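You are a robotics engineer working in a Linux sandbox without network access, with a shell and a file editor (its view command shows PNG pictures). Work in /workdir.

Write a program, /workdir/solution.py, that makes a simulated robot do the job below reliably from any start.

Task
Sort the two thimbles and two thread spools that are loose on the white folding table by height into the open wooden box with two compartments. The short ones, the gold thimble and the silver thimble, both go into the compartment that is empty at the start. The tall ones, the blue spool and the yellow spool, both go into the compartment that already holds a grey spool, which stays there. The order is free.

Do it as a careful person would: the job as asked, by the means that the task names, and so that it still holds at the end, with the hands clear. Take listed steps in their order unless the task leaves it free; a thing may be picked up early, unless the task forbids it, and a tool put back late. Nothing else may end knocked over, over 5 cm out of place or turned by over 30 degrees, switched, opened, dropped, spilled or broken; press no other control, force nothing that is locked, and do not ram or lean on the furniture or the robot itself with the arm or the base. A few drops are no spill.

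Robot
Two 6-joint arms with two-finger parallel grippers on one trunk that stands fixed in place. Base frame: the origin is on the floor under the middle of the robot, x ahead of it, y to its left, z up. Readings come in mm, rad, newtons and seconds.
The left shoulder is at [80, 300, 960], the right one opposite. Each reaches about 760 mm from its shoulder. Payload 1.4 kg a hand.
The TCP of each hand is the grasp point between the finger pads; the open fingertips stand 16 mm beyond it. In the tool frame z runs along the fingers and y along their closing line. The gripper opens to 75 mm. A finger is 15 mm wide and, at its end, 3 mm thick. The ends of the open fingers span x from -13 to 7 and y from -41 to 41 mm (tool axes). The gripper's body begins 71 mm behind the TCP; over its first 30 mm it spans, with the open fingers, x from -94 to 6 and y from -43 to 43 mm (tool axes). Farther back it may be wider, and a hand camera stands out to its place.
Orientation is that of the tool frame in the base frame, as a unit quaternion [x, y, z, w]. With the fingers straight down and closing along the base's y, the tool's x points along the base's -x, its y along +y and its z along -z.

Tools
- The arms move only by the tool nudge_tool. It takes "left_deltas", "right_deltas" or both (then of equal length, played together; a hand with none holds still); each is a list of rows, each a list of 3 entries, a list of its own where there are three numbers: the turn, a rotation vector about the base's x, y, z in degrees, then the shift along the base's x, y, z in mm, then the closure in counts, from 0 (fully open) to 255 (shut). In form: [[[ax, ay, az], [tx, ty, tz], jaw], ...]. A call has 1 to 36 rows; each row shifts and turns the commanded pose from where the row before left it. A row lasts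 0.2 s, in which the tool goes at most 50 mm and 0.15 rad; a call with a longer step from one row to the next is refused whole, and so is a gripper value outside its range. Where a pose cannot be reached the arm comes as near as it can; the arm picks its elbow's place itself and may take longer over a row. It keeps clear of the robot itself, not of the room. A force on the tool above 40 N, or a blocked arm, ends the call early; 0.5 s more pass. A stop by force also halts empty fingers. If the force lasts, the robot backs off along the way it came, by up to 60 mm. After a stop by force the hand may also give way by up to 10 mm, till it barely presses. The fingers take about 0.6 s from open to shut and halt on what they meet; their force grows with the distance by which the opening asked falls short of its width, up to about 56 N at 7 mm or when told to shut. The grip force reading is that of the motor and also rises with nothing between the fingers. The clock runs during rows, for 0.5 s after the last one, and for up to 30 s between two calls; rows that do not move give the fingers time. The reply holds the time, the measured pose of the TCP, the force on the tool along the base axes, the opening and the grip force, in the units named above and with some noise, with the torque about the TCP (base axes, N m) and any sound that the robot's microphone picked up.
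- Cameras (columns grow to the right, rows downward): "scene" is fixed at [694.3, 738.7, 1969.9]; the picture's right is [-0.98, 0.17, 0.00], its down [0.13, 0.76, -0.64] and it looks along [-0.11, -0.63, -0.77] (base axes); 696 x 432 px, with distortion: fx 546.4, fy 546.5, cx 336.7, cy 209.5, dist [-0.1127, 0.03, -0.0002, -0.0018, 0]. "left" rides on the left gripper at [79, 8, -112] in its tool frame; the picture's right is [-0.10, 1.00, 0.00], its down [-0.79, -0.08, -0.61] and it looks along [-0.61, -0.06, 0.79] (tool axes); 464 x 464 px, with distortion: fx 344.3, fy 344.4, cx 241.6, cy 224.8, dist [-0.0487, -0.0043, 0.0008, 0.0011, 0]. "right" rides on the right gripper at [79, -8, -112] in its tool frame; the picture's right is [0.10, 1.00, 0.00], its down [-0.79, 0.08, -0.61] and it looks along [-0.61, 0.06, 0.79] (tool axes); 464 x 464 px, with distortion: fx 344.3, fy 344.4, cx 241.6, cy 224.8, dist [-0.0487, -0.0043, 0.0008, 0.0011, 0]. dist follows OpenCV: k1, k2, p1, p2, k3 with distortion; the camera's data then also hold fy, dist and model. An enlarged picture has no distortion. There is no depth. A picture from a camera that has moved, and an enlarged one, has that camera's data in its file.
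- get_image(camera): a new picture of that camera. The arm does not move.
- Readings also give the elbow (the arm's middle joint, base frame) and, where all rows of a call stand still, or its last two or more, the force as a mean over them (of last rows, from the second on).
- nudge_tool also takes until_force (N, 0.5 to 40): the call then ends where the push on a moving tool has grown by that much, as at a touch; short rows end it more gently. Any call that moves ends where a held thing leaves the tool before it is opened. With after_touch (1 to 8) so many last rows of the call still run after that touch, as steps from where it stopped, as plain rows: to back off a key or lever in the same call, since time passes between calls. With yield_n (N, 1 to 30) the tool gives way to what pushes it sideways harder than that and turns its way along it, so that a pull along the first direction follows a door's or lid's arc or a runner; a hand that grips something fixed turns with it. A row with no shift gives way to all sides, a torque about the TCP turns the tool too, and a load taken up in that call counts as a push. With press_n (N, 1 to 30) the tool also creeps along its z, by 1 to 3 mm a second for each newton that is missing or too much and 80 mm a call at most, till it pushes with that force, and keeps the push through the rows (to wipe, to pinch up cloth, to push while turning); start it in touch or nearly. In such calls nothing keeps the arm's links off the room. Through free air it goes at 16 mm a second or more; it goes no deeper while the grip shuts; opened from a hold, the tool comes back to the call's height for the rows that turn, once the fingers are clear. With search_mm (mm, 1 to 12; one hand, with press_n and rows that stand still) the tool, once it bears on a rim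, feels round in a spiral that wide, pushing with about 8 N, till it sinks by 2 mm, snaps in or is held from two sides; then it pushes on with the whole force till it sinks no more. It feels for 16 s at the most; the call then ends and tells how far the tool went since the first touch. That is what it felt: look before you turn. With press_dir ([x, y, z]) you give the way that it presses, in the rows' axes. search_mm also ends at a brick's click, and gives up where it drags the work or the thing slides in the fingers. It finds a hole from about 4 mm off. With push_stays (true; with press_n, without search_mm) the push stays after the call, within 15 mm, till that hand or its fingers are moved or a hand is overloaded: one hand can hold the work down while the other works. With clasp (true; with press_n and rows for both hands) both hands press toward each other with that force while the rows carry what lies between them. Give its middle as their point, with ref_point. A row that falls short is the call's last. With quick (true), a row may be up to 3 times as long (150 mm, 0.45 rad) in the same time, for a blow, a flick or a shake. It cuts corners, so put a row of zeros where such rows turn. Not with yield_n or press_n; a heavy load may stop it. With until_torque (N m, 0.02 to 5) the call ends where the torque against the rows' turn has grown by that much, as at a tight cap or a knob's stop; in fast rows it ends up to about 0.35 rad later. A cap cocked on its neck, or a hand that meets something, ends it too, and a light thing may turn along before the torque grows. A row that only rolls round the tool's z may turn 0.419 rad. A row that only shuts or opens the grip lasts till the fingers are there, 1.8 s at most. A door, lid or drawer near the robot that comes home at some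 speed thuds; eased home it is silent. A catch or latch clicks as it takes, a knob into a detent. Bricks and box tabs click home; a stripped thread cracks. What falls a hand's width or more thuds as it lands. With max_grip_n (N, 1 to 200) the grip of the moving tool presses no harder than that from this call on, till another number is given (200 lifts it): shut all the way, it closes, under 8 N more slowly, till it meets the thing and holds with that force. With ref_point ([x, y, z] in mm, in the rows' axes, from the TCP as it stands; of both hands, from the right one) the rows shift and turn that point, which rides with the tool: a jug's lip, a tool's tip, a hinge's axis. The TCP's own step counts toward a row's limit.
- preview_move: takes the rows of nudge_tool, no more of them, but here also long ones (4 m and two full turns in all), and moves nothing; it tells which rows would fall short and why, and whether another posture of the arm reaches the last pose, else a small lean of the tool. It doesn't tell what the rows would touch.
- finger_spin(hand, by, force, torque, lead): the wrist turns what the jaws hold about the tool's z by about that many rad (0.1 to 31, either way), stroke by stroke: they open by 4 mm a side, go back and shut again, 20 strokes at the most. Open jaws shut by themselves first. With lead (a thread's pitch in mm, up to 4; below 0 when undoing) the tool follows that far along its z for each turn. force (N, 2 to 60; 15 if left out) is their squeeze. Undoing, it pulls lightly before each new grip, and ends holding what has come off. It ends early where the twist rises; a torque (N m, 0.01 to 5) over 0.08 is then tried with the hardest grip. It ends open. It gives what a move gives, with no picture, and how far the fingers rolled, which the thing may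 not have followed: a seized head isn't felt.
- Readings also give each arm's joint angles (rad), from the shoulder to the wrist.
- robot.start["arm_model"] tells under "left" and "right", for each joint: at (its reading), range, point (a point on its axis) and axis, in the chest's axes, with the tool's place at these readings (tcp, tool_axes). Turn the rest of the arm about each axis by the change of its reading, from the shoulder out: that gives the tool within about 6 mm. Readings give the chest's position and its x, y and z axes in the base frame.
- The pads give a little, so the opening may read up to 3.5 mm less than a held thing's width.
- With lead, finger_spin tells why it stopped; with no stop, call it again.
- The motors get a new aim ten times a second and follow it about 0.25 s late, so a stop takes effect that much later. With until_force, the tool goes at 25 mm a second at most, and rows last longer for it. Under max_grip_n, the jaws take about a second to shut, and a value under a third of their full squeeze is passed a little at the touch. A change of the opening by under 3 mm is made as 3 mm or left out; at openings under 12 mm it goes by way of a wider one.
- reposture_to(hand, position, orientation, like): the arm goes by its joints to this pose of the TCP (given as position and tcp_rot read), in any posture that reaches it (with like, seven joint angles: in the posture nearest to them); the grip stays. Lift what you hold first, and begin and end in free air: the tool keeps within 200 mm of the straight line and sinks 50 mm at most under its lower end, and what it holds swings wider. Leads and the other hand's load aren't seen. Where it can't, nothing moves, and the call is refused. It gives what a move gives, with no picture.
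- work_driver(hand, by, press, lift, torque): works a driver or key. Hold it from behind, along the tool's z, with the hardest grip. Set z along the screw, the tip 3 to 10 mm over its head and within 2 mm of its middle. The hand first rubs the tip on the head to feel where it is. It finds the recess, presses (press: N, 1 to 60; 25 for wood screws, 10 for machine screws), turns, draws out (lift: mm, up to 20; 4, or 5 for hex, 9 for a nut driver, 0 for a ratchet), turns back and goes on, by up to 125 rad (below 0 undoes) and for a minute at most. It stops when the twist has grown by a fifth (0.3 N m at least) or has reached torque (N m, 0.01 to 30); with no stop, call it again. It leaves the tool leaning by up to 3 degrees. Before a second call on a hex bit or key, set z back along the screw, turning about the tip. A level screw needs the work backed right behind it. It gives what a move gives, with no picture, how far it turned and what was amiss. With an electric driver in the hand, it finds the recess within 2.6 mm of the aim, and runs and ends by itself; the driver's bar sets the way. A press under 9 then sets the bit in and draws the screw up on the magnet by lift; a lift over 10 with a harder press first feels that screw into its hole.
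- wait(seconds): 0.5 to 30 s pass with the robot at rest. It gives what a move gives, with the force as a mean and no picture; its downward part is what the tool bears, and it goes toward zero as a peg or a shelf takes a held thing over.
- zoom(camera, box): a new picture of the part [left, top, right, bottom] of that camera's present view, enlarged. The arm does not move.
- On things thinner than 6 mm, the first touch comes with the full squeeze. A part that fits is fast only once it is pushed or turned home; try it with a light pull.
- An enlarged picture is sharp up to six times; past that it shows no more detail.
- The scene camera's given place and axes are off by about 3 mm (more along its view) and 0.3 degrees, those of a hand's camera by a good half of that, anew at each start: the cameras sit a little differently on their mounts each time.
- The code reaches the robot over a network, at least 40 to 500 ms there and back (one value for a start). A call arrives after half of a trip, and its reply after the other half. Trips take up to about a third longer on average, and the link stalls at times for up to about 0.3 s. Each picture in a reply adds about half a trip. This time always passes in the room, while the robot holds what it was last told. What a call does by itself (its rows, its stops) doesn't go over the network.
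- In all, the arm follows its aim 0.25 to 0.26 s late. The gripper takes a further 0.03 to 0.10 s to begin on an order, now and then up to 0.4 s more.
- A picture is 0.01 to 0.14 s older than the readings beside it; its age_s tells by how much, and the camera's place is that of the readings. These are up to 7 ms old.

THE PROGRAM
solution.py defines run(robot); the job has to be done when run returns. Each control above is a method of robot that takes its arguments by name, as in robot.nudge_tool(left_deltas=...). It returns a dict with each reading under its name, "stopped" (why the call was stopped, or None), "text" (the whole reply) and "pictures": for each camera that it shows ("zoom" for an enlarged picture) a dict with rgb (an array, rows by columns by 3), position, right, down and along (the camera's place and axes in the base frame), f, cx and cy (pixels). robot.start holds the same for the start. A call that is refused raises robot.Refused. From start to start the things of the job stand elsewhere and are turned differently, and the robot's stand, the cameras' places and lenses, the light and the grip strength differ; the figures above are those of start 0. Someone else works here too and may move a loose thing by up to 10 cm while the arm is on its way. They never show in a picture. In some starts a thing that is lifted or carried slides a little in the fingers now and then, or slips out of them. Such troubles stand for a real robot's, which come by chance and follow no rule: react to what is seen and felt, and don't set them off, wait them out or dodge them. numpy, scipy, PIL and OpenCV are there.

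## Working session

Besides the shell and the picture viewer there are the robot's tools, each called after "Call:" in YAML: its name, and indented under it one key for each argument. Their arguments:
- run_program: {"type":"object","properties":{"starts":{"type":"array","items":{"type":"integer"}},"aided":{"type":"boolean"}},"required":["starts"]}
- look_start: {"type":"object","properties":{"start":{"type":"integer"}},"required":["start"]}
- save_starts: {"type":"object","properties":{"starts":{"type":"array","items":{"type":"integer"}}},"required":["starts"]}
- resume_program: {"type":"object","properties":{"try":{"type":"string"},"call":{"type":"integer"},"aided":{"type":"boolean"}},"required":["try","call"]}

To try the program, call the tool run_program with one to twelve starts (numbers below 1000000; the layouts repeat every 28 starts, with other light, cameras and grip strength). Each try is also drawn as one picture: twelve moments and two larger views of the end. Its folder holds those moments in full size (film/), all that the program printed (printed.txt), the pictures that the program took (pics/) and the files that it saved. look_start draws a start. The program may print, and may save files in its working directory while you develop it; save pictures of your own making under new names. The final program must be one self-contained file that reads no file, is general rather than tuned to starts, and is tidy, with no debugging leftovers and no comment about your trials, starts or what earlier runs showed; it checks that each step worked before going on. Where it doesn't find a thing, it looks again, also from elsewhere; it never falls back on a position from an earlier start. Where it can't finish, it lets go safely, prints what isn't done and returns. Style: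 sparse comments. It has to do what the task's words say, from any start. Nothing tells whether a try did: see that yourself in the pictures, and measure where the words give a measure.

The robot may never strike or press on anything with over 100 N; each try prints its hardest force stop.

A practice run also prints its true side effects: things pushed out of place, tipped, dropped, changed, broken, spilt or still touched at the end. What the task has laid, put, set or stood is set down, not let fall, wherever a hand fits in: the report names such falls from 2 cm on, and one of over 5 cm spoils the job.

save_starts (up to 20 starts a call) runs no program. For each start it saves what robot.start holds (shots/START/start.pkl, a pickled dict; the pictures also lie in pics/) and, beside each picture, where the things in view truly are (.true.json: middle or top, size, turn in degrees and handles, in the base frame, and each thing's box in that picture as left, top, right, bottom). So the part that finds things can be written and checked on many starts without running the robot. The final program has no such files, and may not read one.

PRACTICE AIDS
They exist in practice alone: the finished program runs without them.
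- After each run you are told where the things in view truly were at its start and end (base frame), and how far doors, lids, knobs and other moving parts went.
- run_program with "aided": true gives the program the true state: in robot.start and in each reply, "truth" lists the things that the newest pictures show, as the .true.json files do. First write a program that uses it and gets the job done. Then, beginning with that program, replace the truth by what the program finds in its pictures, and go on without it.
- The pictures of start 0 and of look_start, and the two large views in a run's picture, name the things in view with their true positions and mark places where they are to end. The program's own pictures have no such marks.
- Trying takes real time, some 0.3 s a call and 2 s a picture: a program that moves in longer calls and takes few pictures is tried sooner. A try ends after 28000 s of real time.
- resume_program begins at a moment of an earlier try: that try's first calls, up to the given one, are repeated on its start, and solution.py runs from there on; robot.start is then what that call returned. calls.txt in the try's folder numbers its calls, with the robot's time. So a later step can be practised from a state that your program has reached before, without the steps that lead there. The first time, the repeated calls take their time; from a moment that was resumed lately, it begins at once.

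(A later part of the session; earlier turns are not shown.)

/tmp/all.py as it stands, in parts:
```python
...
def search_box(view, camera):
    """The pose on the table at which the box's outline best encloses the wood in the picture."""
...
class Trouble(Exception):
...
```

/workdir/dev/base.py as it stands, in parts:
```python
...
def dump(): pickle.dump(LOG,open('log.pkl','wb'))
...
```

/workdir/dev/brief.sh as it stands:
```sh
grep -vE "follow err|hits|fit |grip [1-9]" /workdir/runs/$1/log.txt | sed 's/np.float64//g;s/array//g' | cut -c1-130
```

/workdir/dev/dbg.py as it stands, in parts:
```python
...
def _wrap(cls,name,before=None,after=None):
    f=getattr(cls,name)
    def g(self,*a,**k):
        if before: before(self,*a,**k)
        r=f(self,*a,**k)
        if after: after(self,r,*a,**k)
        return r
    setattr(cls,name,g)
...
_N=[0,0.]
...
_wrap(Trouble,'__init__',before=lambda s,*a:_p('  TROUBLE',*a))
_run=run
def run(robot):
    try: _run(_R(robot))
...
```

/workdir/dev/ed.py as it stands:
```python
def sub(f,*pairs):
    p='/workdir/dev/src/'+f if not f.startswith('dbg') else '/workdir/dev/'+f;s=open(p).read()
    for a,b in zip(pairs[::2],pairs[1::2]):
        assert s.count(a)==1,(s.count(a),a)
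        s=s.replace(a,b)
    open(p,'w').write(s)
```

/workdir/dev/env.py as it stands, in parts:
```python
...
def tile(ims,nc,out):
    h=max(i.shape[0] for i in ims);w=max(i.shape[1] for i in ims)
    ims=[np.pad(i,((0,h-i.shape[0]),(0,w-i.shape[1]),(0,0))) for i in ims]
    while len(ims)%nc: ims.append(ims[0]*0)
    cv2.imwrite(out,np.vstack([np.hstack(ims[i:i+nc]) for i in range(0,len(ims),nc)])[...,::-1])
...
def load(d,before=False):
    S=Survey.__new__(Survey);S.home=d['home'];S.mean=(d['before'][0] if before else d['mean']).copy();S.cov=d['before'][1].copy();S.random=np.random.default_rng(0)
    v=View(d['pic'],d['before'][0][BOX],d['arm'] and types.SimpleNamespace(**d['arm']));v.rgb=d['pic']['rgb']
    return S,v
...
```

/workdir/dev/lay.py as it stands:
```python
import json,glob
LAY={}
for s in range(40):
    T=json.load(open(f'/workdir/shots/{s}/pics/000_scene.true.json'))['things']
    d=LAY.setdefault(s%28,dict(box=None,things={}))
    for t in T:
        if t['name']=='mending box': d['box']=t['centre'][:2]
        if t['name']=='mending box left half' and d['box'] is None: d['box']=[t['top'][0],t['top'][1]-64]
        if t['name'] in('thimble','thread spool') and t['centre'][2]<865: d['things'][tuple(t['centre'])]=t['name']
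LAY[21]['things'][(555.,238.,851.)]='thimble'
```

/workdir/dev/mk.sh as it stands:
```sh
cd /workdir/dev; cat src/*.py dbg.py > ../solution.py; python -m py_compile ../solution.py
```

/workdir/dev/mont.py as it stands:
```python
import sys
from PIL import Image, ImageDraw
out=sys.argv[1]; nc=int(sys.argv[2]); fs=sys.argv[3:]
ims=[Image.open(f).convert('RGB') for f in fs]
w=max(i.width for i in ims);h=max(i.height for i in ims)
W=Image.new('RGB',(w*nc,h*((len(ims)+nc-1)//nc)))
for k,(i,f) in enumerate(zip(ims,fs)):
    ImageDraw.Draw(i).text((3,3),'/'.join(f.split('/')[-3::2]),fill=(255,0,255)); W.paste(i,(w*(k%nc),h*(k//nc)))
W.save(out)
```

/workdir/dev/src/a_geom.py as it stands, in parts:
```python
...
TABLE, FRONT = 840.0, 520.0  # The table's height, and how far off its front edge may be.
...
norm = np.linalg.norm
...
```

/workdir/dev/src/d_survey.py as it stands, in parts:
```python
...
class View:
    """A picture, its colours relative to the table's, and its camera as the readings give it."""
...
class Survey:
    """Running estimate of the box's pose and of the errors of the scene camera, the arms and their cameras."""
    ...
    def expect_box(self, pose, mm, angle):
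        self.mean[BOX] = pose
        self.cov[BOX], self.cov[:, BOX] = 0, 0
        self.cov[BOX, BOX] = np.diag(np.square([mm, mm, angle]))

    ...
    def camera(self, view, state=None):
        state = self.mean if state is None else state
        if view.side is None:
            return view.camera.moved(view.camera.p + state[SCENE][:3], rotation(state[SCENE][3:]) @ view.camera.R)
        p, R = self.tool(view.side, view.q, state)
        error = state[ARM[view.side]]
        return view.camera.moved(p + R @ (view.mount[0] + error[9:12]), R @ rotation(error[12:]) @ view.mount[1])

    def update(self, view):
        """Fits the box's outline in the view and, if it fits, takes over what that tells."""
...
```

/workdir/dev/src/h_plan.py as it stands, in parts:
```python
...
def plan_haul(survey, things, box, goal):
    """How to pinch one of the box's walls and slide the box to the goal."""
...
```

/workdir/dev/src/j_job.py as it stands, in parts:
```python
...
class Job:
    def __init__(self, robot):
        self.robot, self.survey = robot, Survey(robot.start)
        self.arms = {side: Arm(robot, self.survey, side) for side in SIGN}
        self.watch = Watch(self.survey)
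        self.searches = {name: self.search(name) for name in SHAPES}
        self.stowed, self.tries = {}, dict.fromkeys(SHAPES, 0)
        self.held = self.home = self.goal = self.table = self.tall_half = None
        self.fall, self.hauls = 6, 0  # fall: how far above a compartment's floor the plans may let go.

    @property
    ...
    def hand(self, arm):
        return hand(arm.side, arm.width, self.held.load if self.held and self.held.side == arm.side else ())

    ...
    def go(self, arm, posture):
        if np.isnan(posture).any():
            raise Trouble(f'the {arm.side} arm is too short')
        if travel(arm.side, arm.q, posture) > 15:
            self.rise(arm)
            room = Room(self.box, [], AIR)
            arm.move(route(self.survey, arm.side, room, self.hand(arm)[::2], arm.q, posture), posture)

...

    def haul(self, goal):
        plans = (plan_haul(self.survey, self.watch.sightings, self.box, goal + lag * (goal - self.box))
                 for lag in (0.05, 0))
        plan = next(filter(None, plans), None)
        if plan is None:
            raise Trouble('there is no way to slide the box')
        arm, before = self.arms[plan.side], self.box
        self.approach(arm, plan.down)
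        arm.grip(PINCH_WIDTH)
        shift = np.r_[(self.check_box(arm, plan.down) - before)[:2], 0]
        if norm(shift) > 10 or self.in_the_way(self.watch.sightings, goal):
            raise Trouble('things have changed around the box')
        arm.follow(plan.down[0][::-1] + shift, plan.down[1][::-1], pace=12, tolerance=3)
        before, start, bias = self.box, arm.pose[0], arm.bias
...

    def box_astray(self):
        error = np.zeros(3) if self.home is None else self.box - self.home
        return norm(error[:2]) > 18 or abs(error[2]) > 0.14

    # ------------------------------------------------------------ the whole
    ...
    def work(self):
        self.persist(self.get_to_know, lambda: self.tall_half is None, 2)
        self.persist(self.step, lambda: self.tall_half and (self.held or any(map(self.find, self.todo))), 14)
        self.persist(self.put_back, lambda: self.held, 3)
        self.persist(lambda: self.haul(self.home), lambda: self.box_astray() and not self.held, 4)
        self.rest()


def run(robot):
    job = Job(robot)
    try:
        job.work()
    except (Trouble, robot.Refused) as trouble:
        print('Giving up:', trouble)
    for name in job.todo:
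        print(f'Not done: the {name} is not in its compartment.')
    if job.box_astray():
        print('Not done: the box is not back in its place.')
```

```bash
cd /workdir/dev; cat > t30.py <<'E'
from env import *
import json
from PIL import Image
D='/workdir/runs/020_start340/pics/'
def pic(f):
    d=json.load(open(f[:-3]+'json'));d['rgb']=np.array(Image.open(f).convert('RGB'));return d
fs=sorted(glob.glob(D+'*_scene.png')+glob.glob(D+'*_zoom.png'),key=lambda f:int(os.path.basename(f).split('_')[0]))
print(json.load(open(fs[0][:-3]+'json')).keys())
st=pickle.load(open('/workdir/shots/4/start.pkl','rb'))
S=Survey(st);S.expect_box((744,50,0),.3,.002)
for f in fs[1:5]: print(os.path.basename(f),S.update(View(pic(f),S.box)),end=';')
print(S.mean[:6]);m,c=S.mean.copy(),S.cov.copy()
prev=None
for f in fs[5:]:
    if 'scene' in f:
        S.mean,S.cov=m.copy(),c.copy();v=View(pic(f),S.box);sc,pose=search_box(v,S.camera(v));S.expect_box(pose,12,.06);ok=S.update(v)
        print(os.path.basename(f)[:4],'' if ok else 'NO',(S.box*(1,1,57.3)).round(1).tolist(),end='; ',flush=True)
E
OMP_NUM_THREADS=1 timeout 550 python t30.py; echo; ls ../runs/020_start340/pics/*.png | xargs -n1 basename | sort -n | sed 's/.png//' | tr '\n' ' ' | cut -c1-1500
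```

```text
dict_keys(['position', 'right', 'down', 'along', 'f', 'cx', 'cy', 'fy', 'dist', 'model', 'age_s'])
003_scene.png True;019_zoom.png True;020_zoom.png True;021_zoom.png True;[-2.17 -1.09  2.12  0.   -0.   -0.  ]
022_  [744.4, 50.7, -0.3]; 084_  [636.1, 49.2, 2.2]; 107_  [636.1, 49.3, 2.2]; 162_  [605.9, 57.4, 1.6]; 227_  [749.0, 32.2, -2.8]; 246_  [736.4, 32.7, -2.5]; 262_  [738.5, 28.9, -2.8]; 281_  [736.7, 27.8, -3.0]; 296_  [738.2, 23.5, -2.9]; 313_  [737.7, 26.0, -3.0]; 332_  [737.8, 21.8, -3.0]; 350_  [738.1, 25.4, -3.0]; 367_  [737.0, 25.8, -2.7]; 383_  [737.7, 27.5, -2.4]; 400_  [738.3, 24.3, -2.7]; 418_  [738.8, 21.4, -3.2]; 434_  [737.9, 22.9, -2.9]; 450_  [733.9, 27.9, -3.4]; 466_  [737.4, 23.9, -3.6]; 482_  [734.6, 23.8, -3.0]; 500_  [736.1, 20.9, -3.2]; 518_  [735.9, 19.4, -3.7]; 536_  [735.7, 16.9, -3.8]; 554_  [735.3, 21.6, -3.4]; 570_  [735.7, 20.4, -3.2]; 586_  [734.8, 21.7, -3.4]; 604_  [736.9, 17.2, -3.6]; 620_  [735.3, 19.0, -3.6]; 636_  [732.3, 19.9, -3.2]; 652_  [733.9, 16.3, -3.6]; 668_  [733.4, 18.2, -3.6]; 683_  [734.0, 15.7, -3.6]; 699_  [732.6, 19.8, -3.3]; 715_  [734.7, 14.7, -3.8]; 731_  [735.2, 17.1, -3.5]; 748_  [732.9, 17.5, -3.4]; 766_  [734.9, 16.1, -3.6]; 782_  [734.5, 12.2, -3.9]; 800_  [732.3, 14.5, -3.6]; 818_  [733.5, 11.3, -4.0]; 836_  [731.9, 10.6, -3.9]; 854_  [732.5, 5.4, -4.2]; 872_  [734.0, 10.4, -4.1]; 890_  [731.6, 10.1, -3.4]; 
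000_left 000_right 000_scene 003_scene 007_left 009_left 013_right 016_right 019_zoom 020_zoom 021_zoom 022_scene 026_left 030_left 046_left 048_left 066_left 084_scene 085_zoom 088_left 091_left 095_left 098_left 104_left 105_zoom 107_scene 121_left 124_left 128_left 137_left 146_left 150_left 162_scene 163_zoom 166_left 168_left 174_left 175_zoom 185_left 190_right 192_right 197_right 206_right 211_left 227_scene 228_zoom 231_left 246_scene 247_zoom 250_left 262_scene 263_zoom 266_left 281_scene 282_zoom 285_left 296_scene 297_zoom 300_left 313_scene 314_zoom 317_left 332_scene 333_zoom 336_left 350_scene 351_zoom 354_left 367_scene 368_zoom 371_left 383_scene 384_zoom 387_left 400_scene 401_zoom 404_left 418_scene 419_zoom 422_left 434_scene 435_zoom 438_left 450_scene 451_zoom 454_left 466_scene 467_zoom 470_left 482_scene 483_zoom 486_left 500_scene 501_zoom 504_left 518_scene 519_zoom 522_left 536_scene 537_zoom 540_left 554_scene 555_zoom 558_left 570_scene 571_zoom 574_left 586_scene 587_zoom 590_left 604_scene 605_zoom 608_left 620_scene 621_zoom 624_left 636_scene 637_zoom 640_left 652_scene 653_zoom 656_left 668_scene 669_zoom 672_left 683_scene 684_zoom 687_left 699_scene 700_zoom 703_left 715_scene 716_zoom 719_left 731_scene 732_zoom 735_left 736_zoom 748_scene 749_zoom 752_left 766_scene 767_zoom 770_left 782_scene 783_zoom 786_left 787_zoom 800_scene 801_zoom 804_left 818_scene 819_zoom 822_left 836_scene 837_zoom 840_left 854_scene 855_zoom 858_left 872_scene
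```

```bash
cd /workdir/dev; for s in 281 135 340; do echo == $s; sh brief.sh 021_start$s | grep -v "find_box\|scan\|inspect\|None" | cut -c1-100; done; grep -A14 " haul " ../runs/021_start340/log.txt | tail -14 | cut -c1-110
```

```text
== 281
#18 t30 (55) stow grey[731  10] 0.90
  goal [598.8  49.8   0. ]
#18 t30 (63) take left blue[575 -67] 0.63 tilt40 w56
  #25 grip 0 -> 29.2 at [570.1 -63.5 878.1]
#26 t56 (98) unload
  setting ('fall', 0, ([ -3.8, 210.3,   0. ]), ([695., 260., 840.]), 'tilt 40')
#32 t72 (132) haul [598.8  49.8   0. ]
  #37 grip 0 -> 7.8 at [676.4  49.2 911.4]
#47 t110 (222) take left silv[491 139] 0.83 tilt46 w45
  #56 grip 0 -> 15.6 at [484.7 138.1 863.5]
#57 t128 (250) unload
  setting ('fall', 0, ([24., 78.,  6.]), ([614.9, 131.3, 846. ]), 'tilt 40')
#70 t151 (295) stow silv[618 130] 0.00
#70 t151 (295) take left gold[625 211] 0.88 tilt52 w45
  #78 grip 0 -> 16.7 at [624.8 217.5 860. ]
#79 t170 (327) unload
  setting ('fall', 0, ([12., 42.,  6.]), ([605.9,  95. , 846. ]), 'tilt 40')
#89 t187 (363) stow gold[606  94] 0.00
#89 t187 (363) take right yell[ 656 -116] 0.71 tilt46 w56
  #97 grip 0 -> 29.9 at [ 655.6 -122.7  880.7]
#98 t208 (397) unload
  setting ('fall', 0, ([  0., -60.,   6.]), ([596. ,  -6.1, 846. ]), 'tilt 44')
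#109 t228 (437) stow yell[596  -5] 0.00
#109 t228 (437) take left blue[697 257] 0.00 tilt42 w56
  #117 grip 0 -> 29.2 at [691.2 257.3 878.5]
#118 t249 (473) unload
  setting ('fall', 0, ([ 24., -90.,   6.]), ([620. , -36.4, 846. ]), 'tilt 52')
#132 t280 (532) stow blue[620 -36] 0.00
#132 t280 (532) haul [699.1  49.9   0. ]
  #138 grip 0 -> 7.8 at [577.2  53.  914.6]
== 135
#18 t32 (57) stow grey[736   3] 0.84
  goal [631.6  -4.2   0. ]
#18 t32 (76) take right blue[ 536 -108] 0.62 tilt40 w56
  #25 grip 0 -> 28.8 at [ 532.1 -109.7  882.6]
#26 t67 (120) unload
  setting ('fall', 0, ([-127. , -219.7,    0. ]), ([ 575., -175.,  840.]), 'tilt 40')
#33 t78 (143) haul [631.6  -4.2   0. ]
  #39 grip 0 -> 7.8 at [683.1  45.7 916.6]
#49 t119 (223) take left silv[507 136] 0.59 tilt40 w45
  TROUBLE the silver thimble is not where it was
#56 t132 (243) take left silv[548 180] 0.65 tilt40 w44
  #64 grip 0 -> 16.2 at [542.3 183.5 861.9]
#65 t146 (267) unload
  setting ('fall', 0, ([24., 54.,  6.]), ([652.1,  60.6, 846. ]), 'tilt 40')
#75 t165 (303) stow silv[657  62] 0.00
#75 t165 (304) take left gold[566 222] 0.91 tilt40 w44
  #83 grip 0 -> 15.9 at [561.  223.1 863.4]
#84 t183 (332) unload
  setting ('fall', 0, ([-0., 54.,  6.]), ([628.2,  59.7, 846. ]), 'tilt 40')
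#96 t205 (373) stow gold[634  57] 0.00
#96 t205 (374) take right blue[ 574 -177] 0.00 tilt40 w56
  #104 grip 0 -> 29.4 at [ 571.5 -179.7  880.8]
#105 t227 (409) unload
  setting ('fall', 0, ([  6., -78.,   6.]), ([641.5, -71.8, 846. ]), 'tilt 44')
#116 t245 (443) stow blue[641 -72] 0.00
#116 t245 (443) take right yell[ 633 -232] 0.59 tilt40 w56
  #123 grip 0 -> 29.7 at [ 629.1 -233.3  883.2]
#124 t261 (470) unload
  setting ('fall', 0, ([-30., -72.,   6.]), ([605.2, -67.8, 846. ]), 'tilt 36')
#134 t282 (507) stow yell[613 -66] 0.00
#134 t282 (507) haul [700.8  45.    0. ]
  #140 grip 0 -> 7.8 at [611.5   4.5 910.9]
== 340
#18 t32 (59) stow grey[777  11] 0.86
  goal [644.7  41.5   0. ]
#18 t32 (76) take left silv[636 107] 0.76 tilt40 w45
  #25 grip 0 -> 16.8 at [631.2 106.3 861.9]
#26 t69 (123) unload
  setting ('fall', 0, ([-64.4, 269.2,   0. ]), ([680., 320., 840.]), 'tilt 40')
#32 t81 (145) take left blue[606   9] 0.53 tilt40 w56
  #39 grip 0 -> 28.8 at [601.5   8.  878.5]
#40 t100 (175) unload
  setting ('fall', 0, ([-199.3,  359.3,    0. ]), ([545., 410., 840.]), 'tilt 40')
#46 t113 (209) haul [644.7  41.5   0. ]
  #52 grip 0 -> 6.9 at [728.8 182.1 911.7]
#64 t156 (312) take left silv[680 320] 0.00 tilt40 w45
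  #73 grip 0 -> 16.8 at [679.7 309.7 861.4]
#74 t178 (347) unload
  setting ('fall', 0, ([12., 42.,  6.]), ([649.7,  94.6, 846. ]), 'tilt 40')
#84 t196 (385) stow silv[648  86] 0.00
#84 t196 (386) take left gold[689 240] 0.93 tilt42 w45
  #92 grip 0 -> 15.6 at [684.3 238.5 860.6]
#93 t217 (425) unload
  setting ('fall', 0, ([ 6., 72.,  6.]), ([642.1, 124.1, 846. ]), 'tilt 40')
#110 t256 (507) stow gold[620 106]L184 0.80
  goal [612.7  61.8   0. ]
#110 t256 (510) haul [612.7  61.8   0. ]
  #115 grip 0 -> 7.8 at [615.3  53.2 912.8]
#123 t290 (586) take left blue[545 410] 0.00 tilt40 w56
  #130 grip 0 -> 30.0 at [545.4 406.  880.7]
#131 t307 (612) unload
  setting ('fall', 0, ([ 18., -84.,   6.]), ([630.3, -22.9, 846. ]), 'tilt 52')
#144 t332 (662) stow blue[633 -25] 0.00
#144 t332 (662) take right yell[ 726 -205] 0.67 tilt48 w56
  #152 grip 0 -> 29.1 at [ 722.  -208.7  878.4]
#153 t357 (702) unload
  setting ('fall', 0, ([-12., -72.,   6.]), ([599.4, -11.1, 846. ]), 'tilt 44')
#165 t378 (744) stow yell[599 -12] 0.00
#165 t378 (744) haul [744.3  51.5   0. ]
  #172 grip 0 -> 6.9 at [600.9 184.9 914.3]
  #126 fit left False - box [611.6  61.    0.5]
  #126 hits blue[549 409] 0.86,
  #127 follow err [-1.5 -0.6 -2.9]
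  #128 fit left False - box [611.6  61.    0.5]
--
#165 t378 (744) haul [744.3  51.5   0. ]
  #168 grip 40 -> 39.6 at [559.1 184.8 977.2]
  #169 fit left True - box [611.3  60.3   0.6]
  #169 hits
  #171 follow err [0.2 0.  0.2]
  #172 grip 0 -> 6.9 at [600.9 184.9 914.3]
  #178 follow err [ 1.1 -0.3  5.5]
  #180 grip 40 -> 39.9 at [742.3 176.6 920.6]
  #184 fit None True - box [745.8  35.7  -2.5]
```

```bash
cd /workdir/dev; A=../runs/020_start281/pics; B=../runs/021_start281/pics; sed -n '/take left blue\[697/,/stow blue/p' ../runs/021_start281/log.txt | cut -c1-110; sed -n '/take left gold/,/stow gold/p' ../runs/021_start340/log.txt | cut -c1-110| tail -18; ls $B/*.png | xargs -n1 basename | tail -12 | tr '\n' ' '; ls ../runs/020_start135/pics/*.png | xargs -n1 basename | tail -10 | tr '\n' ' '; python mont.py m0.png 4 $A/129_right.png $A/139_right.png $A/168_left.png $A/179_left.png
```

```text
#109 t228 (437) take left blue[697 257] 0.00 tilt42 w56
  #112 grip 56 -> 55.8 at [630.  261.  946.2]
  #113 fit left False - box [594.5  53.2   1. ]
  #113 hits blue[696 256] 0.63,
  #114 follow err [-0.9 -0.6 -0.9]
  #115 fit left False - box [594.5  53.2   1. ]
  #115 hits blue[697 256] 0.63,
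  #116 follow err [1.2 0.5 0.4]
  #117 grip 0 -> 29.2 at [691.2 257.3 878.5]
#118 t249 (473) unload
  setting ('fall', 0, array([ 24., -90.,   6.]), array([620. , -36.4, 846. ]), 'tilt 52')
  #120 fit left True - box [594.5  53.2   1. ]
  #120 hits
  #121 follow err [0.7 0.5 0.8]
  #122 follow err [-1.2 -0.6  0.1]
  #123 follow err [-0.7  0.4 -0.2]
  #124 grip 38 -> 38.1 at [612.7 -30.6 893.3]
  #126 grip 60 -> 60.2 at [597.4 -23.2 997.5]
#126 t269 (512) inspect    
  #128 fit left True - box [594.5  53.3   1. ]
  #128 hits
#128 t273 (520) inspect    
  #130 fit left True - box [594.8  53.3   0.9]
  #130 hits
#130 t276 (525) inspect    
  #132 fit left True - box [594.9  53.4   0.9]
  #132 hits
#132 t280 (532) stow blue[620 -36] 0.00
  setting ('fall', 0, array([ 6., 72.,  6.]), array([642.1, 124.1, 846. ]), 'tilt 40')
  #95 fit left False - box [639.5  51.9   2.7]
  #95 hits
  #96 fit None False - box [639.5  51.9   2.7]
#97 t226 (446) find_box
  #98 fit None True - box [641.9  51.    1.2]
  #101 follow err [ 0.9  1.  -1.6]
  #102 follow err [-0.9  0.7  0.6]
  #103 follow err [ 1.  -0.5  8. ]
  #104 grip 26 -> 26.4 at [644.5 121.  876.6]
  #106 grip 60 -> 60.6 at [623.7 118.3 966.4]
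#106 t245 (488) inspect    
  #108 fit left False - box [641.9  51.    1.2]
  #108 hits
#108 t248 (495) inspect    
  #110 fit left True - box [642.7  51.8   1.4]
  #110 hits gold[620 106]L184 0.80,
#110 t256 (507) stow gold[620 106]L184 0.80
117_right.png 123_right.png 134_right.png 138_left.png 141_left.png 147_left.png 156_left.png 158_left.png 160_left.png 164_left.png 179_scene.png 180_zoom.png 127_right.png 128_zoom.png 137_right.png 141_right.png 144_right.png 153_right.png 166_right.png 171_left.png 182_scene.png 183_zoom.png 
```

View /workdir/dev/m0.png

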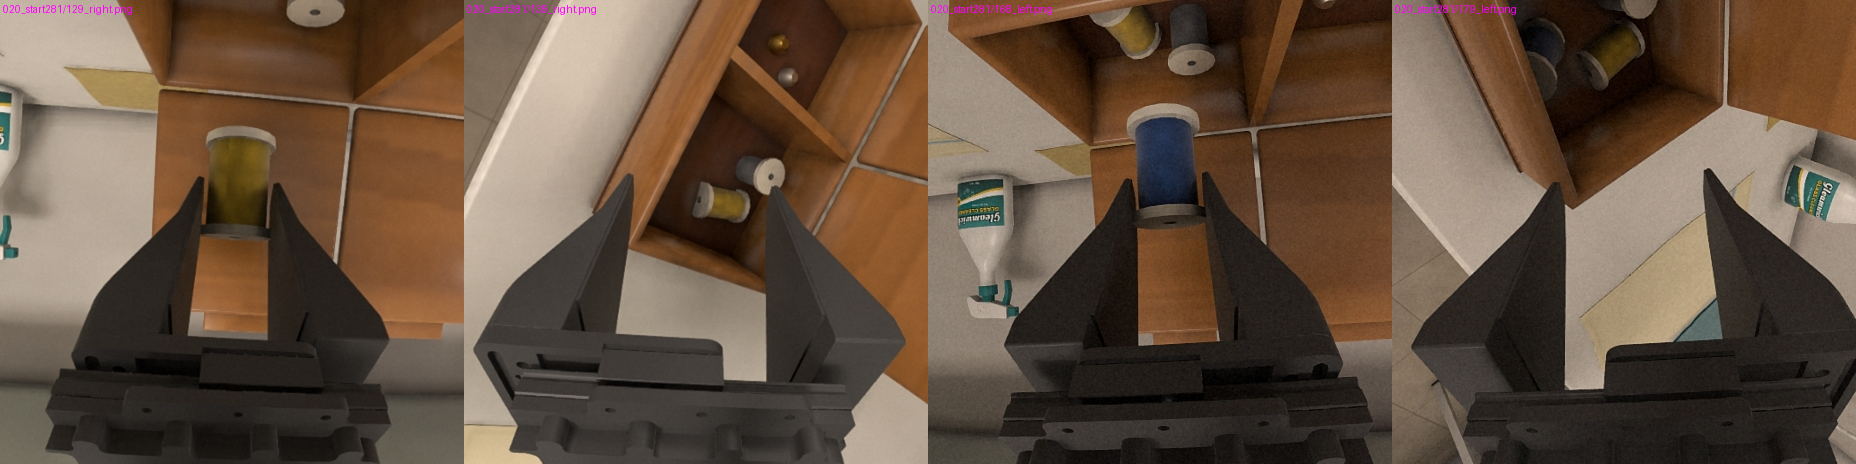

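```bash
cd /workdir/dev; python - <<'E'
from ed import sub
sub('j_job.py',
"""    def haul(self, goal):
        plans = (plan_haul(self.survey, self.watch.sightings, self.box, goal + lag * (goal - self.box))
                 for lag in (0.05, 0))
        plan = next(filter(None, plans), None)
""",
"""    def haul(self, goal):
        \"\"\"Slides the box, aiming beyond the goal by what it is likely to lag behind the hand.\"\"\"
        beyond = np.clip(self.lag * (goal - self.box), -18, 18) * (1, 1, 0)
        plans = (plan_haul(self.survey, self.watch.sightings, self.box, goal + extra) for extra in (beyond, 0))
        plan = next(filter(None, plans), None)
""",
"""        self.fall, self.hauls = 6, 0  # fall: how far above a compartment's floor the plans may let go.
""",
"""        self.hauls, self.lag = 0, 0.05
        self.fall = 6  # How far above a compartment's floor the plans may let go.
""",
"""    def box_astray(self):
        error = np.zeros(3) if self.home is None else self.box - self.home
        return norm(error[:2]) > 18 or abs(error[2]) > 0.14
""",
"""    def box_astray(self, limit=22):
        error = np.zeros(3) if self.home is None else self.box - self.home
        return norm(error[:2]) > limit or abs(error[2]) > limit / 140

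    def return_box(self):
        self.haul(self.home)
        if self.box_astray():
            self.lag = 0.7
            raise Trouble('the box stopped short of its place')
""",
"""lambda: self.haul(self.home), lambda: self.box_astray() and not self.held, 4)""",
"""self.return_box, lambda: self.box_astray() and not self.held, 5)""",
"""    if job.box_astray():
        print""","""    if job.box_astray(40):
        print""")
sub('dbg.py',"_run=run\n",
"""_REL=[];_J=[None]
_wrap(Job,'set_down',lambda s,st:_J.__setitem__(0,(s,st)))
def _shot(arm): return arm.robot.get_image(camera=arm.side)['pictures'][arm.side]['rgb']
def _rb(arm,w,**k):
    if _J[0] and _J[0][0].held and w>0:
        g,st=_J[0][0].held,_J[0][1];p,R=arm.pose;L=p+g.load@R.T
        _REL.append(dict(name=g.thing.name,a=_shot(arm),fall=L[:,2].min()-st.spot[2],lean=np.degrees(np.arccos(-R[2,2])-g.tilt),box=st.spot[2]>TABLE,n=_N[0]))
def _ra(arm,r,w,**k):
    if _REL and 'b' not in _REL[-1]: _REL[-1]['b']=_shot(arm);pickle.dump(_REL,open('rel.pkl','wb'))
_wrap(Arm,'grip',_rb,_ra)
_run=run
""")
E
sh mk.sh
```

```text
(no output)
```

Call:
run_program:
  starts: [29,57,85,32,88,33,31,51]
  aided: true

```text
start 29: the program ran to its end; ended at 375 s after 178 calls; force stops 0; side effects: none; picture: runs/022_start29/film.png
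truly, at the start (base frame, mm): thimble middle [627.0, 209.0, 851.0], turned 96.0 degrees; thread spool middle [577.0, -68.0, 862.0], turned -39.0 degrees; thimble middle [493.0, 138.0, 851.0], turned 97.0 degrees; thread spool middle [658.0, -117.0, 862.0], turned 38.0 degrees; bandanna middle [635.0, 392.0, 841.0], its own corners [[743.0, 297.0, 841.0], [732.0, 494.0, 841.0], [534.0, 483.0, 841.0], [545.0, 286.0, 841.0]], 100% lying open; pillow slip middle [717.0, -420.0, 841.0], its own corners [[901.0, -559.0, 841.0], [903.0, -296.0, 841.0], [541.0, -287.0, 841.0], [538.0, -550.0, 843.0]], 100% lying open; folding table clothespin drawer middle [685.0, 450.0, 734.0], slid to 0.0 (shut 0.0, open 320.0); mending box middle [700.0, 48.0, 882.0], turned -90.0 degrees; folding table odd sock drawer middle [685.0, -550.0, 734.0], slid to 0.0 (shut 0.0, open 320.0); washcloth middle [636.0, 632.0, 843.0], its own corners [[747.0, 518.0, 843.0], [752.0, 736.0, 843.0], [533.0, 742.0, 843.0], [527.0, 524.0, 844.0]], 100% lying open; folding table mending drawer middle [685.0, -50.0, 734.0], slid to 0.0 (shut 0.0, open 320.0); mending box left lid middle [785.0, 114.0, 1002.0], turned to 94.0 degrees (shut 0.0, open 94.0); thread spool middle [733.0, 7.0, 868.0], turned -93.0 degrees
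truly, at the end (base frame, mm): thimble middle [692.0, 102.0, 857.0], turned 142.0 degrees; thread spool middle [733.0, -50.0, 868.0], turned -24.0 degrees; mending box right half top [698.0, -22.0, 846.0], turned 89.0 degrees; thread spool middle [697.0, -16.0, 868.0], turned 19.0 degrees; bandanna middle [635.0, 392.0, 841.0], its own corners [[743.0, 297.0, 841.0], [732.0, 494.0, 841.0], [534.0, 483.0, 841.0], [545.0, 286.0, 841.0]], 100% lying open
truly, parts that move: folding table clothespin drawer slides from 0 (shut) to 320 (open) mm: 0 at the start, 0 to 0 on the way, 0 at the end; folding table odd sock drawer slides from 0 (shut) to 320 (open) mm: 0 at the start, 0 to 0 on the way, 0 at the end; folding table mending drawer slides from 0 (shut) to 320 (open) mm: 0 at the start, 0 to 0 on the way, 0 at the end; mending box left lid turns from 0 (shut) to 94 (open) degrees: 94 at the start, 94 to 94 on the way, 94 at the end; mending box right lid turns from 0 (shut) to 94 (open) degrees: 94 at the start, 94 to 94 on the way, 94 at the end

start 57: the program ran to its end; ended at 355 s after 154 calls; force stops 0; side effects: none; picture: runs/022_start57/film.png
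truly, at the start (base frame, mm): thread spool middle [577.0, -68.0, 862.0], turned -39.0 degrees; thimble middle [493.0, 138.0, 851.0], turned 97.0 degrees; thread spool middle [658.0, -117.0, 862.0], turned 38.0 degrees; bandanna middle [635.0, 392.0, 841.0], its own corners [[743.0, 297.0, 841.0], [732.0, 494.0, 841.0], [534.0, 483.0, 841.0], [545.0, 286.0, 841.0]], 100% lying open; pillow slip middle [717.0, -420.0, 841.0], its own corners [[901.0, -559.0, 841.0], [903.0, -296.0, 841.0], [541.0, -287.0, 841.0], [538.0, -550.0, 843.0]], 100% lying open; folding table clothespin drawer middle [685.0, 450.0, 734.0], slid to 0.0 (shut 0.0, open 320.0); mending box middle [700.0, 48.0, 882.0], turned -90.0 degrees; folding table mending drawer middle [685.0, -50.0, 734.0], slid to 0.0 (shut 0.0, open 320.0); folding table odd sock drawer middle [685.0, -550.0, 734.0], slid to 0.0 (shut 0.0, open 320.0); washcloth middle [636.0, 632.0, 843.0], its own corners [[747.0, 518.0, 843.0], [752.0, 736.0, 843.0], [533.0, 742.0, 843.0], [527.0, 524.0, 844.0]], 100% lying open; mending box left lid middle [785.0, 114.0, 1002.0], turned to 94.0 degrees (shut 0.0, open 94.0); thread spool middle [733.0, 7.0, 868.0], turned -93.0 degrees
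truly, at the end (base frame, mm): thread spool middle [721.0, -53.0, 868.0], turned -31.0 degrees; thread spool middle [695.0, -17.0, 868.0], turned -2.0 degrees; bandanna middle [635.0, 392.0, 841.0], its own corners [[743.0, 297.0, 841.0], [732.0, 494.0, 841.0], [534.0, 483.0, 841.0], [545.0, 286.0, 841.0]], 100% lying open
truly, parts that move: folding table clothespin drawer slides from 0 (shut) to 320 (open) mm: 0 at the start, 0 to 0 on the way, 0 at the end; folding table mending drawer slides from 0 (shut) to 320 (open) mm: 0 at the start, 0 to 0 on the way, 0 at the end; folding table odd sock drawer slides from 0 (shut) to 320 (open) mm: 0 at the start, 0 to 0 on the way, 0 at the end; mending box left lid turns from 0 (shut) to 94 (open) degrees: 94 at the start, 93.4 to 94 on the way, 93.4 at the end; mending box right lid turns from 0 (shut) to 94 (open) degrees: 94 at the start, 93.4 to 94 on the way, 93.4 at the end

start 85: the program ran to its end; ended at 350 s after 153 calls; force stops 0; side effects: none; picture: runs/022_start85/film.png
truly, at the start (base frame, mm): thimble middle [627.0, 209.0, 851.0], turned 96.0 degrees; mending box left half top [700.0, 112.0, 846.0], turned 90.0 degrees; thread spool middle [577.0, -68.0, 862.0], turned -39.0 degrees; mending box right half top [700.0, -16.0, 846.0], turned 90.0 degrees; thimble middle [493.0, 138.0, 851.0], turned 97.0 degrees; thread spool middle [658.0, -117.0, 862.0], turned 38.0 degrees; bandanna middle [635.0, 392.0, 841.0], its own corners [[743.0, 297.0, 841.0], [732.0, 494.0, 841.0], [534.0, 483.0, 841.0], [545.0, 286.0, 841.0]], 100% lying open; pillow slip middle [717.0, -420.0, 841.0], its own corners [[901.0, -559.0, 841.0], [903.0, -296.0, 841.0], [541.0, -287.0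, 841.0], [538.0, -550.0, 843.0]], 100% lying open; folding table clothespin drawer middle [685.0, 450.0, 734.0], slid to 0.0 (shut 0.0, open 320.0); mending box middle [700.0, 48.0, 882.0], turned -90.0 degrees; folding table odd sock drawer middle [685.0, -550.0, 734.0], slid to 0.0 (shut 0.0, open 320.0); washcloth middle [636.0, 632.0, 843.0], its own corners [[747.0, 518.0, 843.0], [752.0, 736.0, 843.0], [533.0, 742.0, 843.0], [527.0, 524.0, 844.0]], 100% lying open; folding table mending drawer middle [685.0, -50.0, 734.0], slid to 0.0 (shut 0.0, open 320.0); mending box left lid middle [785.0, 114.0, 1002.0], turned to 94.0 degrees (shut 0.0, open 94.0); thread spool middle [733.0, 7.0, 868.0], turned -93.0 degrees
truly, at the end (base frame, mm): thimble middle [696.0, 94.0, 857.0], turned 146.0 degrees; mending box left half top [702.0, 102.0, 846.0], turned 89.0 degrees; thread spool middle [732.0, -60.0, 868.0], turned -29.0 degrees; mending box right half top [699.0, -26.0, 846.0], turned 89.0 degrees; thimble middle [722.0, 83.0, 857.0], turned 84.0 degrees; thread spool middle [709.0, -21.0, 868.0], turned -23.0 degrees; bandanna middle [635.0, 392.0, 841.0], its own corners [[743.0, 297.0, 841.0], [732.0, 494.0, 841.0], [534.0, 483.0, 841.0], [545.0, 286.0, 841.0]], 100% lying open
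truly, parts that move: folding table clothespin drawer slides from 0 (shut) to 320 (open) mm: 0 at the start, 0 to 0 on the way, 0 at the end; folding table odd sock drawer slides from 0 (shut) to 320 (open) mm: 0 at the start, 0 to 0 on the way, 0 at the end; folding table mending drawer slides from 0 (shut) to 320 (open) mm: 0 at the start, 0 to 0 on the way, 0 at the end; mending box left lid turns from 0 (shut) to 94 (open) degrees: 94 at the start, 93.5 to 94 on the way, 93.5 at the end; mending box right lid turns from 0 (shut) to 94 (open) degrees: 94 at the start, 93.5 to 94 on the way, 93.5 at the end

start 32: the program ran to its end; ended at 410 s after 193 calls; force stops 0; side effects: none; picture: runs/022_start32/film.png
truly, at the start (base frame, mm): thimble middle [687.0, 237.0, 851.0], turned -15.0 degrees; thread spool middle [606.0, 7.0, 862.0], turned 148.0 degrees; thimble middle [636.0, 105.0, 851.0], turned -98.0 degrees; thread spool middle [727.0, -208.0, 862.0], turned 7.0 degrees; bandanna middle [635.0, 442.0, 841.0], its own corners [[743.0, 347.0, 841.0], [732.0, 544.0, 841.0], [534.0, 533.0, 841.0], [545.0, 336.0, 841.0]], 100% lying open; pillow slip middle [717.0, -370.0, 841.0], its own corners [[901.0, -509.0, 841.0], [903.0, -246.0, 841.0], [541.0, -237.0, 841.0], [538.0, -500.0, 843.0]], 100% lying open; folding table odd sock drawer middle [685.0, -500.0, 734.0], slid to 0.0 (shut 0.0, open 320.0); folding table clothespin drawer middle [685.0, 500.0, 734.0], slid to 0.0 (shut 0.0, open 320.0); mending box middle [744.0, 50.0, 882.0], turned -90.0 degrees; folding table mending drawer middle [685.0, 0.0, 734.0], slid to 0.0 (shut 0.0, open 320.0)
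truly, at the end (base frame, mm): thread spool middle [733.0, -34.0, 868.0], turned 103.0 degrees; thimble middle [761.0, 94.0, 857.0], turned -111.0 degrees; bandanna middle [635.0, 442.0, 841.0], its own corners [[743.0, 347.0, 841.0], [732.0, 544.0, 841.0], [534.0, 533.0, 841.0], [545.0, 336.0, 841.0]], 100% lying open
truly, parts that move: folding table odd sock drawer slides from 0 (shut) to 320 (open) mm: 0 at the start, 0 to 0 on the way, 0 at the end; folding table clothespin drawer slides from 0 (shut) to 320 (open) mm: 0 at the start, 0 to 0 on the way, 0 at the end; folding table mending drawer slides from 0 (shut) to 320 (open) mm: 0 at the start, 0 to 0 on the way, 0 at the end; mending box left lid turns from 0 (shut) to 94 (open) degrees: 94 at the start, 93.1 to 94 on the way, 93.4 at the end; mending box right lid turns from 0 (shut) to 94 (open) degrees: 94 at the start, 93 to 94 on the way, 93.3 at the end; spray bottle trigger turns from 0 (shut) to 20 (open) degrees: -0 at the start, -0 to -0 on the way, -0 at the end
Trouble: the box stopped short of its place

start 88: the program ran to its end; ended at 371 s after 184 calls; force stops 0; side effects: none; picture: runs/022_start88/film.png
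truly, at the start (base frame, mm): thimble middle [687.0, 237.0, 851.0], turned -15.0 degrees; mending box left half top [744.0, 114.0, 846.0], turned 90.0 degrees; thread spool middle [606.0, 7.0, 862.0], turned 148.0 degrees; mending box right half top [744.0, -14.0, 846.0], turned 90.0 degrees; thimble middle [636.0, 105.0, 851.0], turned -98.0 degrees; thread spool middle [727.0, -208.0, 862.0], turned 7.0 degrees; bandanna middle [635.0, 442.0, 841.0], its own corners [[743.0, 347.0, 841.0], [732.0, 544.0, 841.0], [534.0, 533.0, 841.0], [545.0, 336.0, 841.0]], 100% lying open; pillow slip middle [717.0, -370.0, 841.0], its own corners [[901.0, -509.0, 841.0], [903.0, -246.0, 841.0], [541.0, -237.0, 841.0], [538.0, -500.0, 843.0]], 100% lying open; folding table odd sock drawer middle [685.0, -500.0, 734.0], slid to 0.0 (shut 0.0, open 320.0); folding table clothespin drawer middle [685.0, 500.0, 734.0], slid to 0.0 (shut 0.0, open 320.0); mending box middle [744.0, 50.0, 882.0], turned -90.0 degrees; folding table mending drawer middle [685.0, 0.0, 734.0], slid to 0.0 (shut 0.0, open 320.0)
truly, at the end (base frame, mm): thimble middle [770.0, 81.0, 857.0], turned -23.0 degrees; mending box left half top [748.0, 92.0, 846.0], turned 87.0 degrees; thread spool middle [752.0, -52.0, 868.0], turned 110.0 degrees; mending box right half top [741.0, -35.0, 846.0], turned 87.0 degrees; thimble middle [744.0, 70.0, 854.0], turned -54.0 degrees; thread spool middle [711.0, -30.0, 868.0], turned -5.0 degrees; bandanna middle [635.0, 442.0, 841.0], its own corners [[743.0, 347.0, 841.0], [732.0, 544.0, 841.0], [534.0, 533.0, 841.0], [545.0, 336.0, 841.0]], 100% lying open
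truly, parts that move: folding table odd sock drawer slides from 0 (shut) to 320 (open) mm: 0 at the start, 0 to 0 on the way, 0 at the end; folding table clothespin drawer slides from 0 (shut) to 320 (open) mm: 0 at the start, 0 to 0 on the way, 0 at the end; folding table mending drawer slides from 0 (shut) to 320 (open) mm: 0 at the start, 0 to 0 on the way, 0 at the end; mending box left lid turns from 0 (shut) to 94 (open) degrees: 94 at the start, 92.1 to 94 on the way, 92.2 at the end; mending box right lid turns from 0 (shut) to 94 (open) degrees: 94 at the start, 92.6 to 94 on the way, 92.7 at the end; spray bottle trigger turns from 0 (shut) to 20 (open) degrees: -0 at the start, -0 to -0 on the way, -0 at the end
Trouble: the silver thimble is not where it was

start 33: the program ran to its end; ended at 360 s after 171 calls; force stops 0; side effects: none; picture: runs/022_start33/film.png
truly, at the start (base frame, mm): thimble middle [630.0, 304.0, 851.0], turned 137.0 degrees; thread spool middle [508.0, -63.0, 862.0], turned 8.0 degrees; mending box right half top [700.0, 27.0, 846.0], turned 90.0 degrees; thimble middle [507.0, 213.0, 851.0], turned 88.0 degrees; thread spool middle [668.0, -105.0, 862.0], turned -55.0 degrees; bandanna middle [635.0, 442.0, 841.0], its own corners [[743.0, 347.0, 841.0], [732.0, 544.0, 841.0], [534.0, 533.0, 841.0], [545.0, 336.0, 841.0]], 100% lying open; pillow slip middle [717.0, -370.0, 841.0], its own corners [[901.0, -509.0, 841.0], [903.0, -246.0, 841.0], [541.0, -237.0, 841.0], [538.0, -500.0, 843.0]], 100% lying open; mending box middle [700.0, 91.0, 882.0], turned -90.0 degrees; folding table odd sock drawer middle [685.0, -500.0, 734.0], slid to 0.0 (shut 0.0, open 320.0); folding table clothespin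 drawer middle [685.0, 500.0, 734.0], slid to 0.0 (shut 0.0, open 320.0); thread spool middle [733.0, 50.0, 868.0], turned -93.0 degrees; mending box left lid middle [785.0, 157.0, 1002.0], turned to 94.0 degrees (shut 0.0, open 94.0); folding table mending drawer middle [685.0, 0.0, 734.0], slid to 0.0 (shut 0.0, open 320.0)
truly, at the end (base frame, mm): thimble middle [697.0, 149.0, 857.0], turned 120.0 degrees; mending box left half top [704.0, 151.0, 846.0], turned 89.0 degrees; thread spool middle [729.0, 0.0, 868.0], turned 16.0 degrees; mending box right half top [702.0, 23.0, 846.0], turned 89.0 degrees; thimble middle [731.0, 150.0, 857.0], turned 90.0 degrees; thread spool middle [695.0, 23.0, 868.0], turned -91.0 degrees; bandanna middle [635.0, 442.0, 841.0], its own corners [[743.0, 347.0, 841.0], [732.0, 544.0, 841.0], [534.0, 533.0, 841.0], [545.0, 336.0, 841.0]], 100% lying open
truly, parts that move: folding table odd sock drawer slides from 0 (shut) to 320 (open) mm: 0 at the start, 0 to 0 on the way, 0 at the end; folding table clothespin drawer slides from 0 (shut) to 320 (open) mm: 0 at the start, 0 to 0 on the way, 0 at the end; mending box left lid turns from 0 (shut) to 94 (open) degrees: 94 at the start, 92 to 94 on the way, 92.2 at the end; folding table mending drawer slides from 0 (shut) to 320 (open) mm: 0 at the start, 0 to 0 on the way, 0 at the end; mending box right lid turns from 0 (shut) to 94 (open) degrees: 94 at the start, 92 to 94 on the way, 92.2 at the end; spray bottle trigger turns from 0 (shut) to 20 (open) degrees: -0 at the start, -0 to -0 on the way, -0 at the end

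start 31: the program ran to its end; ended at 423 s after 197 calls; force stops 0; side effects: none; picture: runs/022_start31/film.png
truly, at the start (base frame, mm): thimble middle [638.0, 264.0, 851.0], turned 79.0 degrees; mending box left half top [767.0, 114.0, 846.0], turned 90.0 degrees; thread spool middle [575.0, -30.0, 862.0], turned 68.0 degrees; mending box right half top [767.0, -14.0, 846.0], turned 90.0 degrees; thimble middle [609.0, 82.0, 851.0], turned -91.0 degrees; thread spool middle [746.0, -136.0, 862.0], turned -147.0 degrees; bandanna middle [635.0, 442.0, 841.0], its own corners [[743.0, 347.0, 841.0], [732.0, 544.0, 841.0], [534.0, 533.0, 841.0], [545.0, 336.0, 841.0]], 100% lying open; pillow slip middle [717.0, -370.0, 841.0], its own corners [[901.0, -509.0, 841.0], [903.0, -246.0, 841.0], [541.0, -237.0, 841.0], [538.0, -500.0, 843.0]], 100% lying open; folding table clothespin drawer middle [685.0, 500.0, 734.0], slid to 0.0 (shut 0.0, open 320.0); folding table odd sock drawer middle [685.0, -500.0, 734.0], slid to 0.0 (shut 0.0, open 320.0); folding table mending drawer middle [685.0, 0.0, 734.0], slid to 0.0 (shut 0.0, open 320.0); washcloth middle [636.0, 682.0, 843.0], its own corners [[747.0, 568.0, 843.0], [752.0, 786.0, 843.0], [533.0, 792.0, 843.0], [527.0, 574.0, 844.0]], 100% lying open; mending box middle [767.0, 50.0, 882.0], turned -90.0 degrees
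truly, at the end (base frame, mm): thimble middle [765.0, 79.0, 857.0], turned 60.0 degrees; mending box left half top [757.0, 103.0, 846.0], turned 88.0 degrees; thread spool middle [768.0, -54.0, 868.0], turned 91.0 degrees; mending box right half top [752.0, -25.0, 846.0], turned 88.0 degrees; thimble middle [765.0, 111.0, 857.0], turned -34.0 degrees; thread spool middle [728.0, -19.0, 861.0], turned -83.0 degrees; bandanna middle [635.0, 442.0, 841.0], its own corners [[743.0, 347.0, 841.0], [732.0, 544.0, 841.0], [534.0, 533.0, 841.0], [545.0, 336.0, 841.0]], 100% lying open
truly, parts that move: folding table clothespin drawer slides from 0 (shut) to 320 (open) mm: 0 at the start, 0 to 0 on the way, 0 at the end; folding table odd sock drawer slides from 0 (shut) to 320 (open) mm: 0 at the start, 0 to 0 on the way, 0 at the end; folding table mending drawer slides from 0 (shut) to 320 (open) mm: 0 at the start, 0 to 0 on the way, 0 at the end; mending box left lid turns from 0 (shut) to 94 (open) degrees: 94 at the start, 93.3 to 94 on the way, 93.3 at the end; mending box right lid turns from 0 (shut) to 94 (open) degrees: 94 at the start, 93.3 to 94 on the way, 93.3 at the end; spray bottle trigger turns from 0 (shut) to 20 (open) degrees: -0 at the start, -0 to -0 on the way, -0 at the end
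Trouble: the silver thimble is not where it was

start 51: the program ran to its end; ended at 313 s after 156 calls; force stops 0; side effects: none; picture: runs/022_start51/film.png
truly, at the start (base frame, mm): thimble middle [564.0, 222.0, 851.0], turned 177.0 degrees; mending box left half top [700.0, 109.0, 846.0], turned 90.0 degrees; thread spool middle [533.0, -108.0, 862.0], turned -13.0 degrees; mending box right half top [700.0, -19.0, 846.0], turned 90.0 degrees; thimble middle [505.0, 136.0, 851.0], turned 150.0 degrees; thread spool middle [631.0, -231.0, 862.0], turned -5.0 degrees; bandanna middle [635.0, 392.0, 841.0], its own corners [[743.0, 297.0, 841.0], [732.0, 494.0, 841.0], [534.0, 483.0, 841.0], [545.0, 286.0, 841.0]], 100% lying open; pillow slip middle [717.0, -420.0, 841.0], its own corners [[901.0, -559.0, 841.0], [903.0, -296.0, 841.0], [541.0, -287.0, 841.0], [538.0, -550.0, 843.0]], 100% lying open; folding table clothespin drawer middle [685.0, 450.0, 734.0], slid to 0.0 (shut 0.0, open 320.0); mending box middle [700.0, 45.0, 882.0], turned -90.0 degrees; folding table odd sock drawer middle [685.0, -550.0, 734.0], slid to 0.0 (shut 0.0, open 320.0); washcloth middle [636.0, 632.0, 843.0], its own corners [[747.0, 518.0, 843.0], [752.0, 736.0, 843.0], [533.0, 742.0, 843.0], [527.0, 524.0, 844.0]], 100% lying open; folding table mending drawer middle [685.0, -50.0, 734.0], slid to 0.0 (shut 0.0, open 320.0); mending box left lid middle [785.0, 111.0, 1002.0], turned to 94.0 degrees (shut 0.0, open 94.0)
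truly, at the end (base frame, mm): thimble middle [696.0, 84.0, 857.0], turned 163.0 degrees; mending box left half top [700.0, 96.0, 846.0], turned 88.0 degrees; thread spool middle [715.0, -50.0, 868.0], turned -76.0 degrees; mending box right half top [695.0, -32.0, 846.0], turned 88.0 degrees; thimble middle [726.0, 80.0, 857.0], turned 158.0 degrees; thread spool middle [682.0, -36.0, 868.0], turned -14.0 degrees; bandanna middle [635.0, 392.0, 841.0], its own corners [[743.0, 297.0, 841.0], [732.0, 494.0, 841.0], [534.0, 483.0, 841.0], [545.0, 286.0, 841.0]], 100% lying open
truly, parts that move: folding table clothespin drawer slides from 0 (shut) to 320 (open) mm: 0 at the start, 0 to 0 on the way, 0 at the end; folding table odd sock drawer slides from 0 (shut) to 320 (open) mm: 0 at the start, 0 to 0 on the way, 0 at the end; folding table mending drawer slides from 0 (shut) to 320 (open) mm: 0 at the start, 0 to 0 on the way, 0 at the end; mending box left lid turns from 0 (shut) to 94 (open) degrees: 94 at the start, 94 to 94 on the way, 94 at the end; mending box right lid turns from 0 (shut) to 94 (open) degrees: 94 at the start, 94 to 94 on the way, 94 at the end
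```

```bash
cd /workdir/dev; cat > t31.py <<'E'
from env import *
ims=[]
for f in sorted(sum([glob.glob('/workdir/runs/%s_*/rel.pkl'%r) for r in sys.argv[1:]],[])):
    for d in pickle.load(open(f,'rb')):
        if not d['box']: continue
        im=np.hstack([d[k][60:290,175:305] for k in 'ab']);im=np.uint8(255*(im/255.)**.6)
        cv2.putText(im,'%s %s f%.0f l%.0f'%(f.split('start')[1].split('/')[0],d['name'][:4],d['fall'],d['lean']),(2,14),0,.5,(0,255,255));ims.append(im)
tile(ims,8,'m0.png')
E
OMP_NUM_THREADS=1 python t31.py 022; grep -E "haul|fit None|TROUBLE" ../runs/022_start32/log.txt | tail -6
```

```text
  #128 fit None True - box [625.7   3.3   2.6]
#159 t328 (645) haul [741.7  50.4   0. ]
  #177 fit None True - box [737.6  24.6  -4.1]
  TROUBLE the box stopped short of its place
#177 t378 (773) haul [741.7  50.4   0. ]
  #193 fit None True - box [731.6  46.7  -3.1]
```

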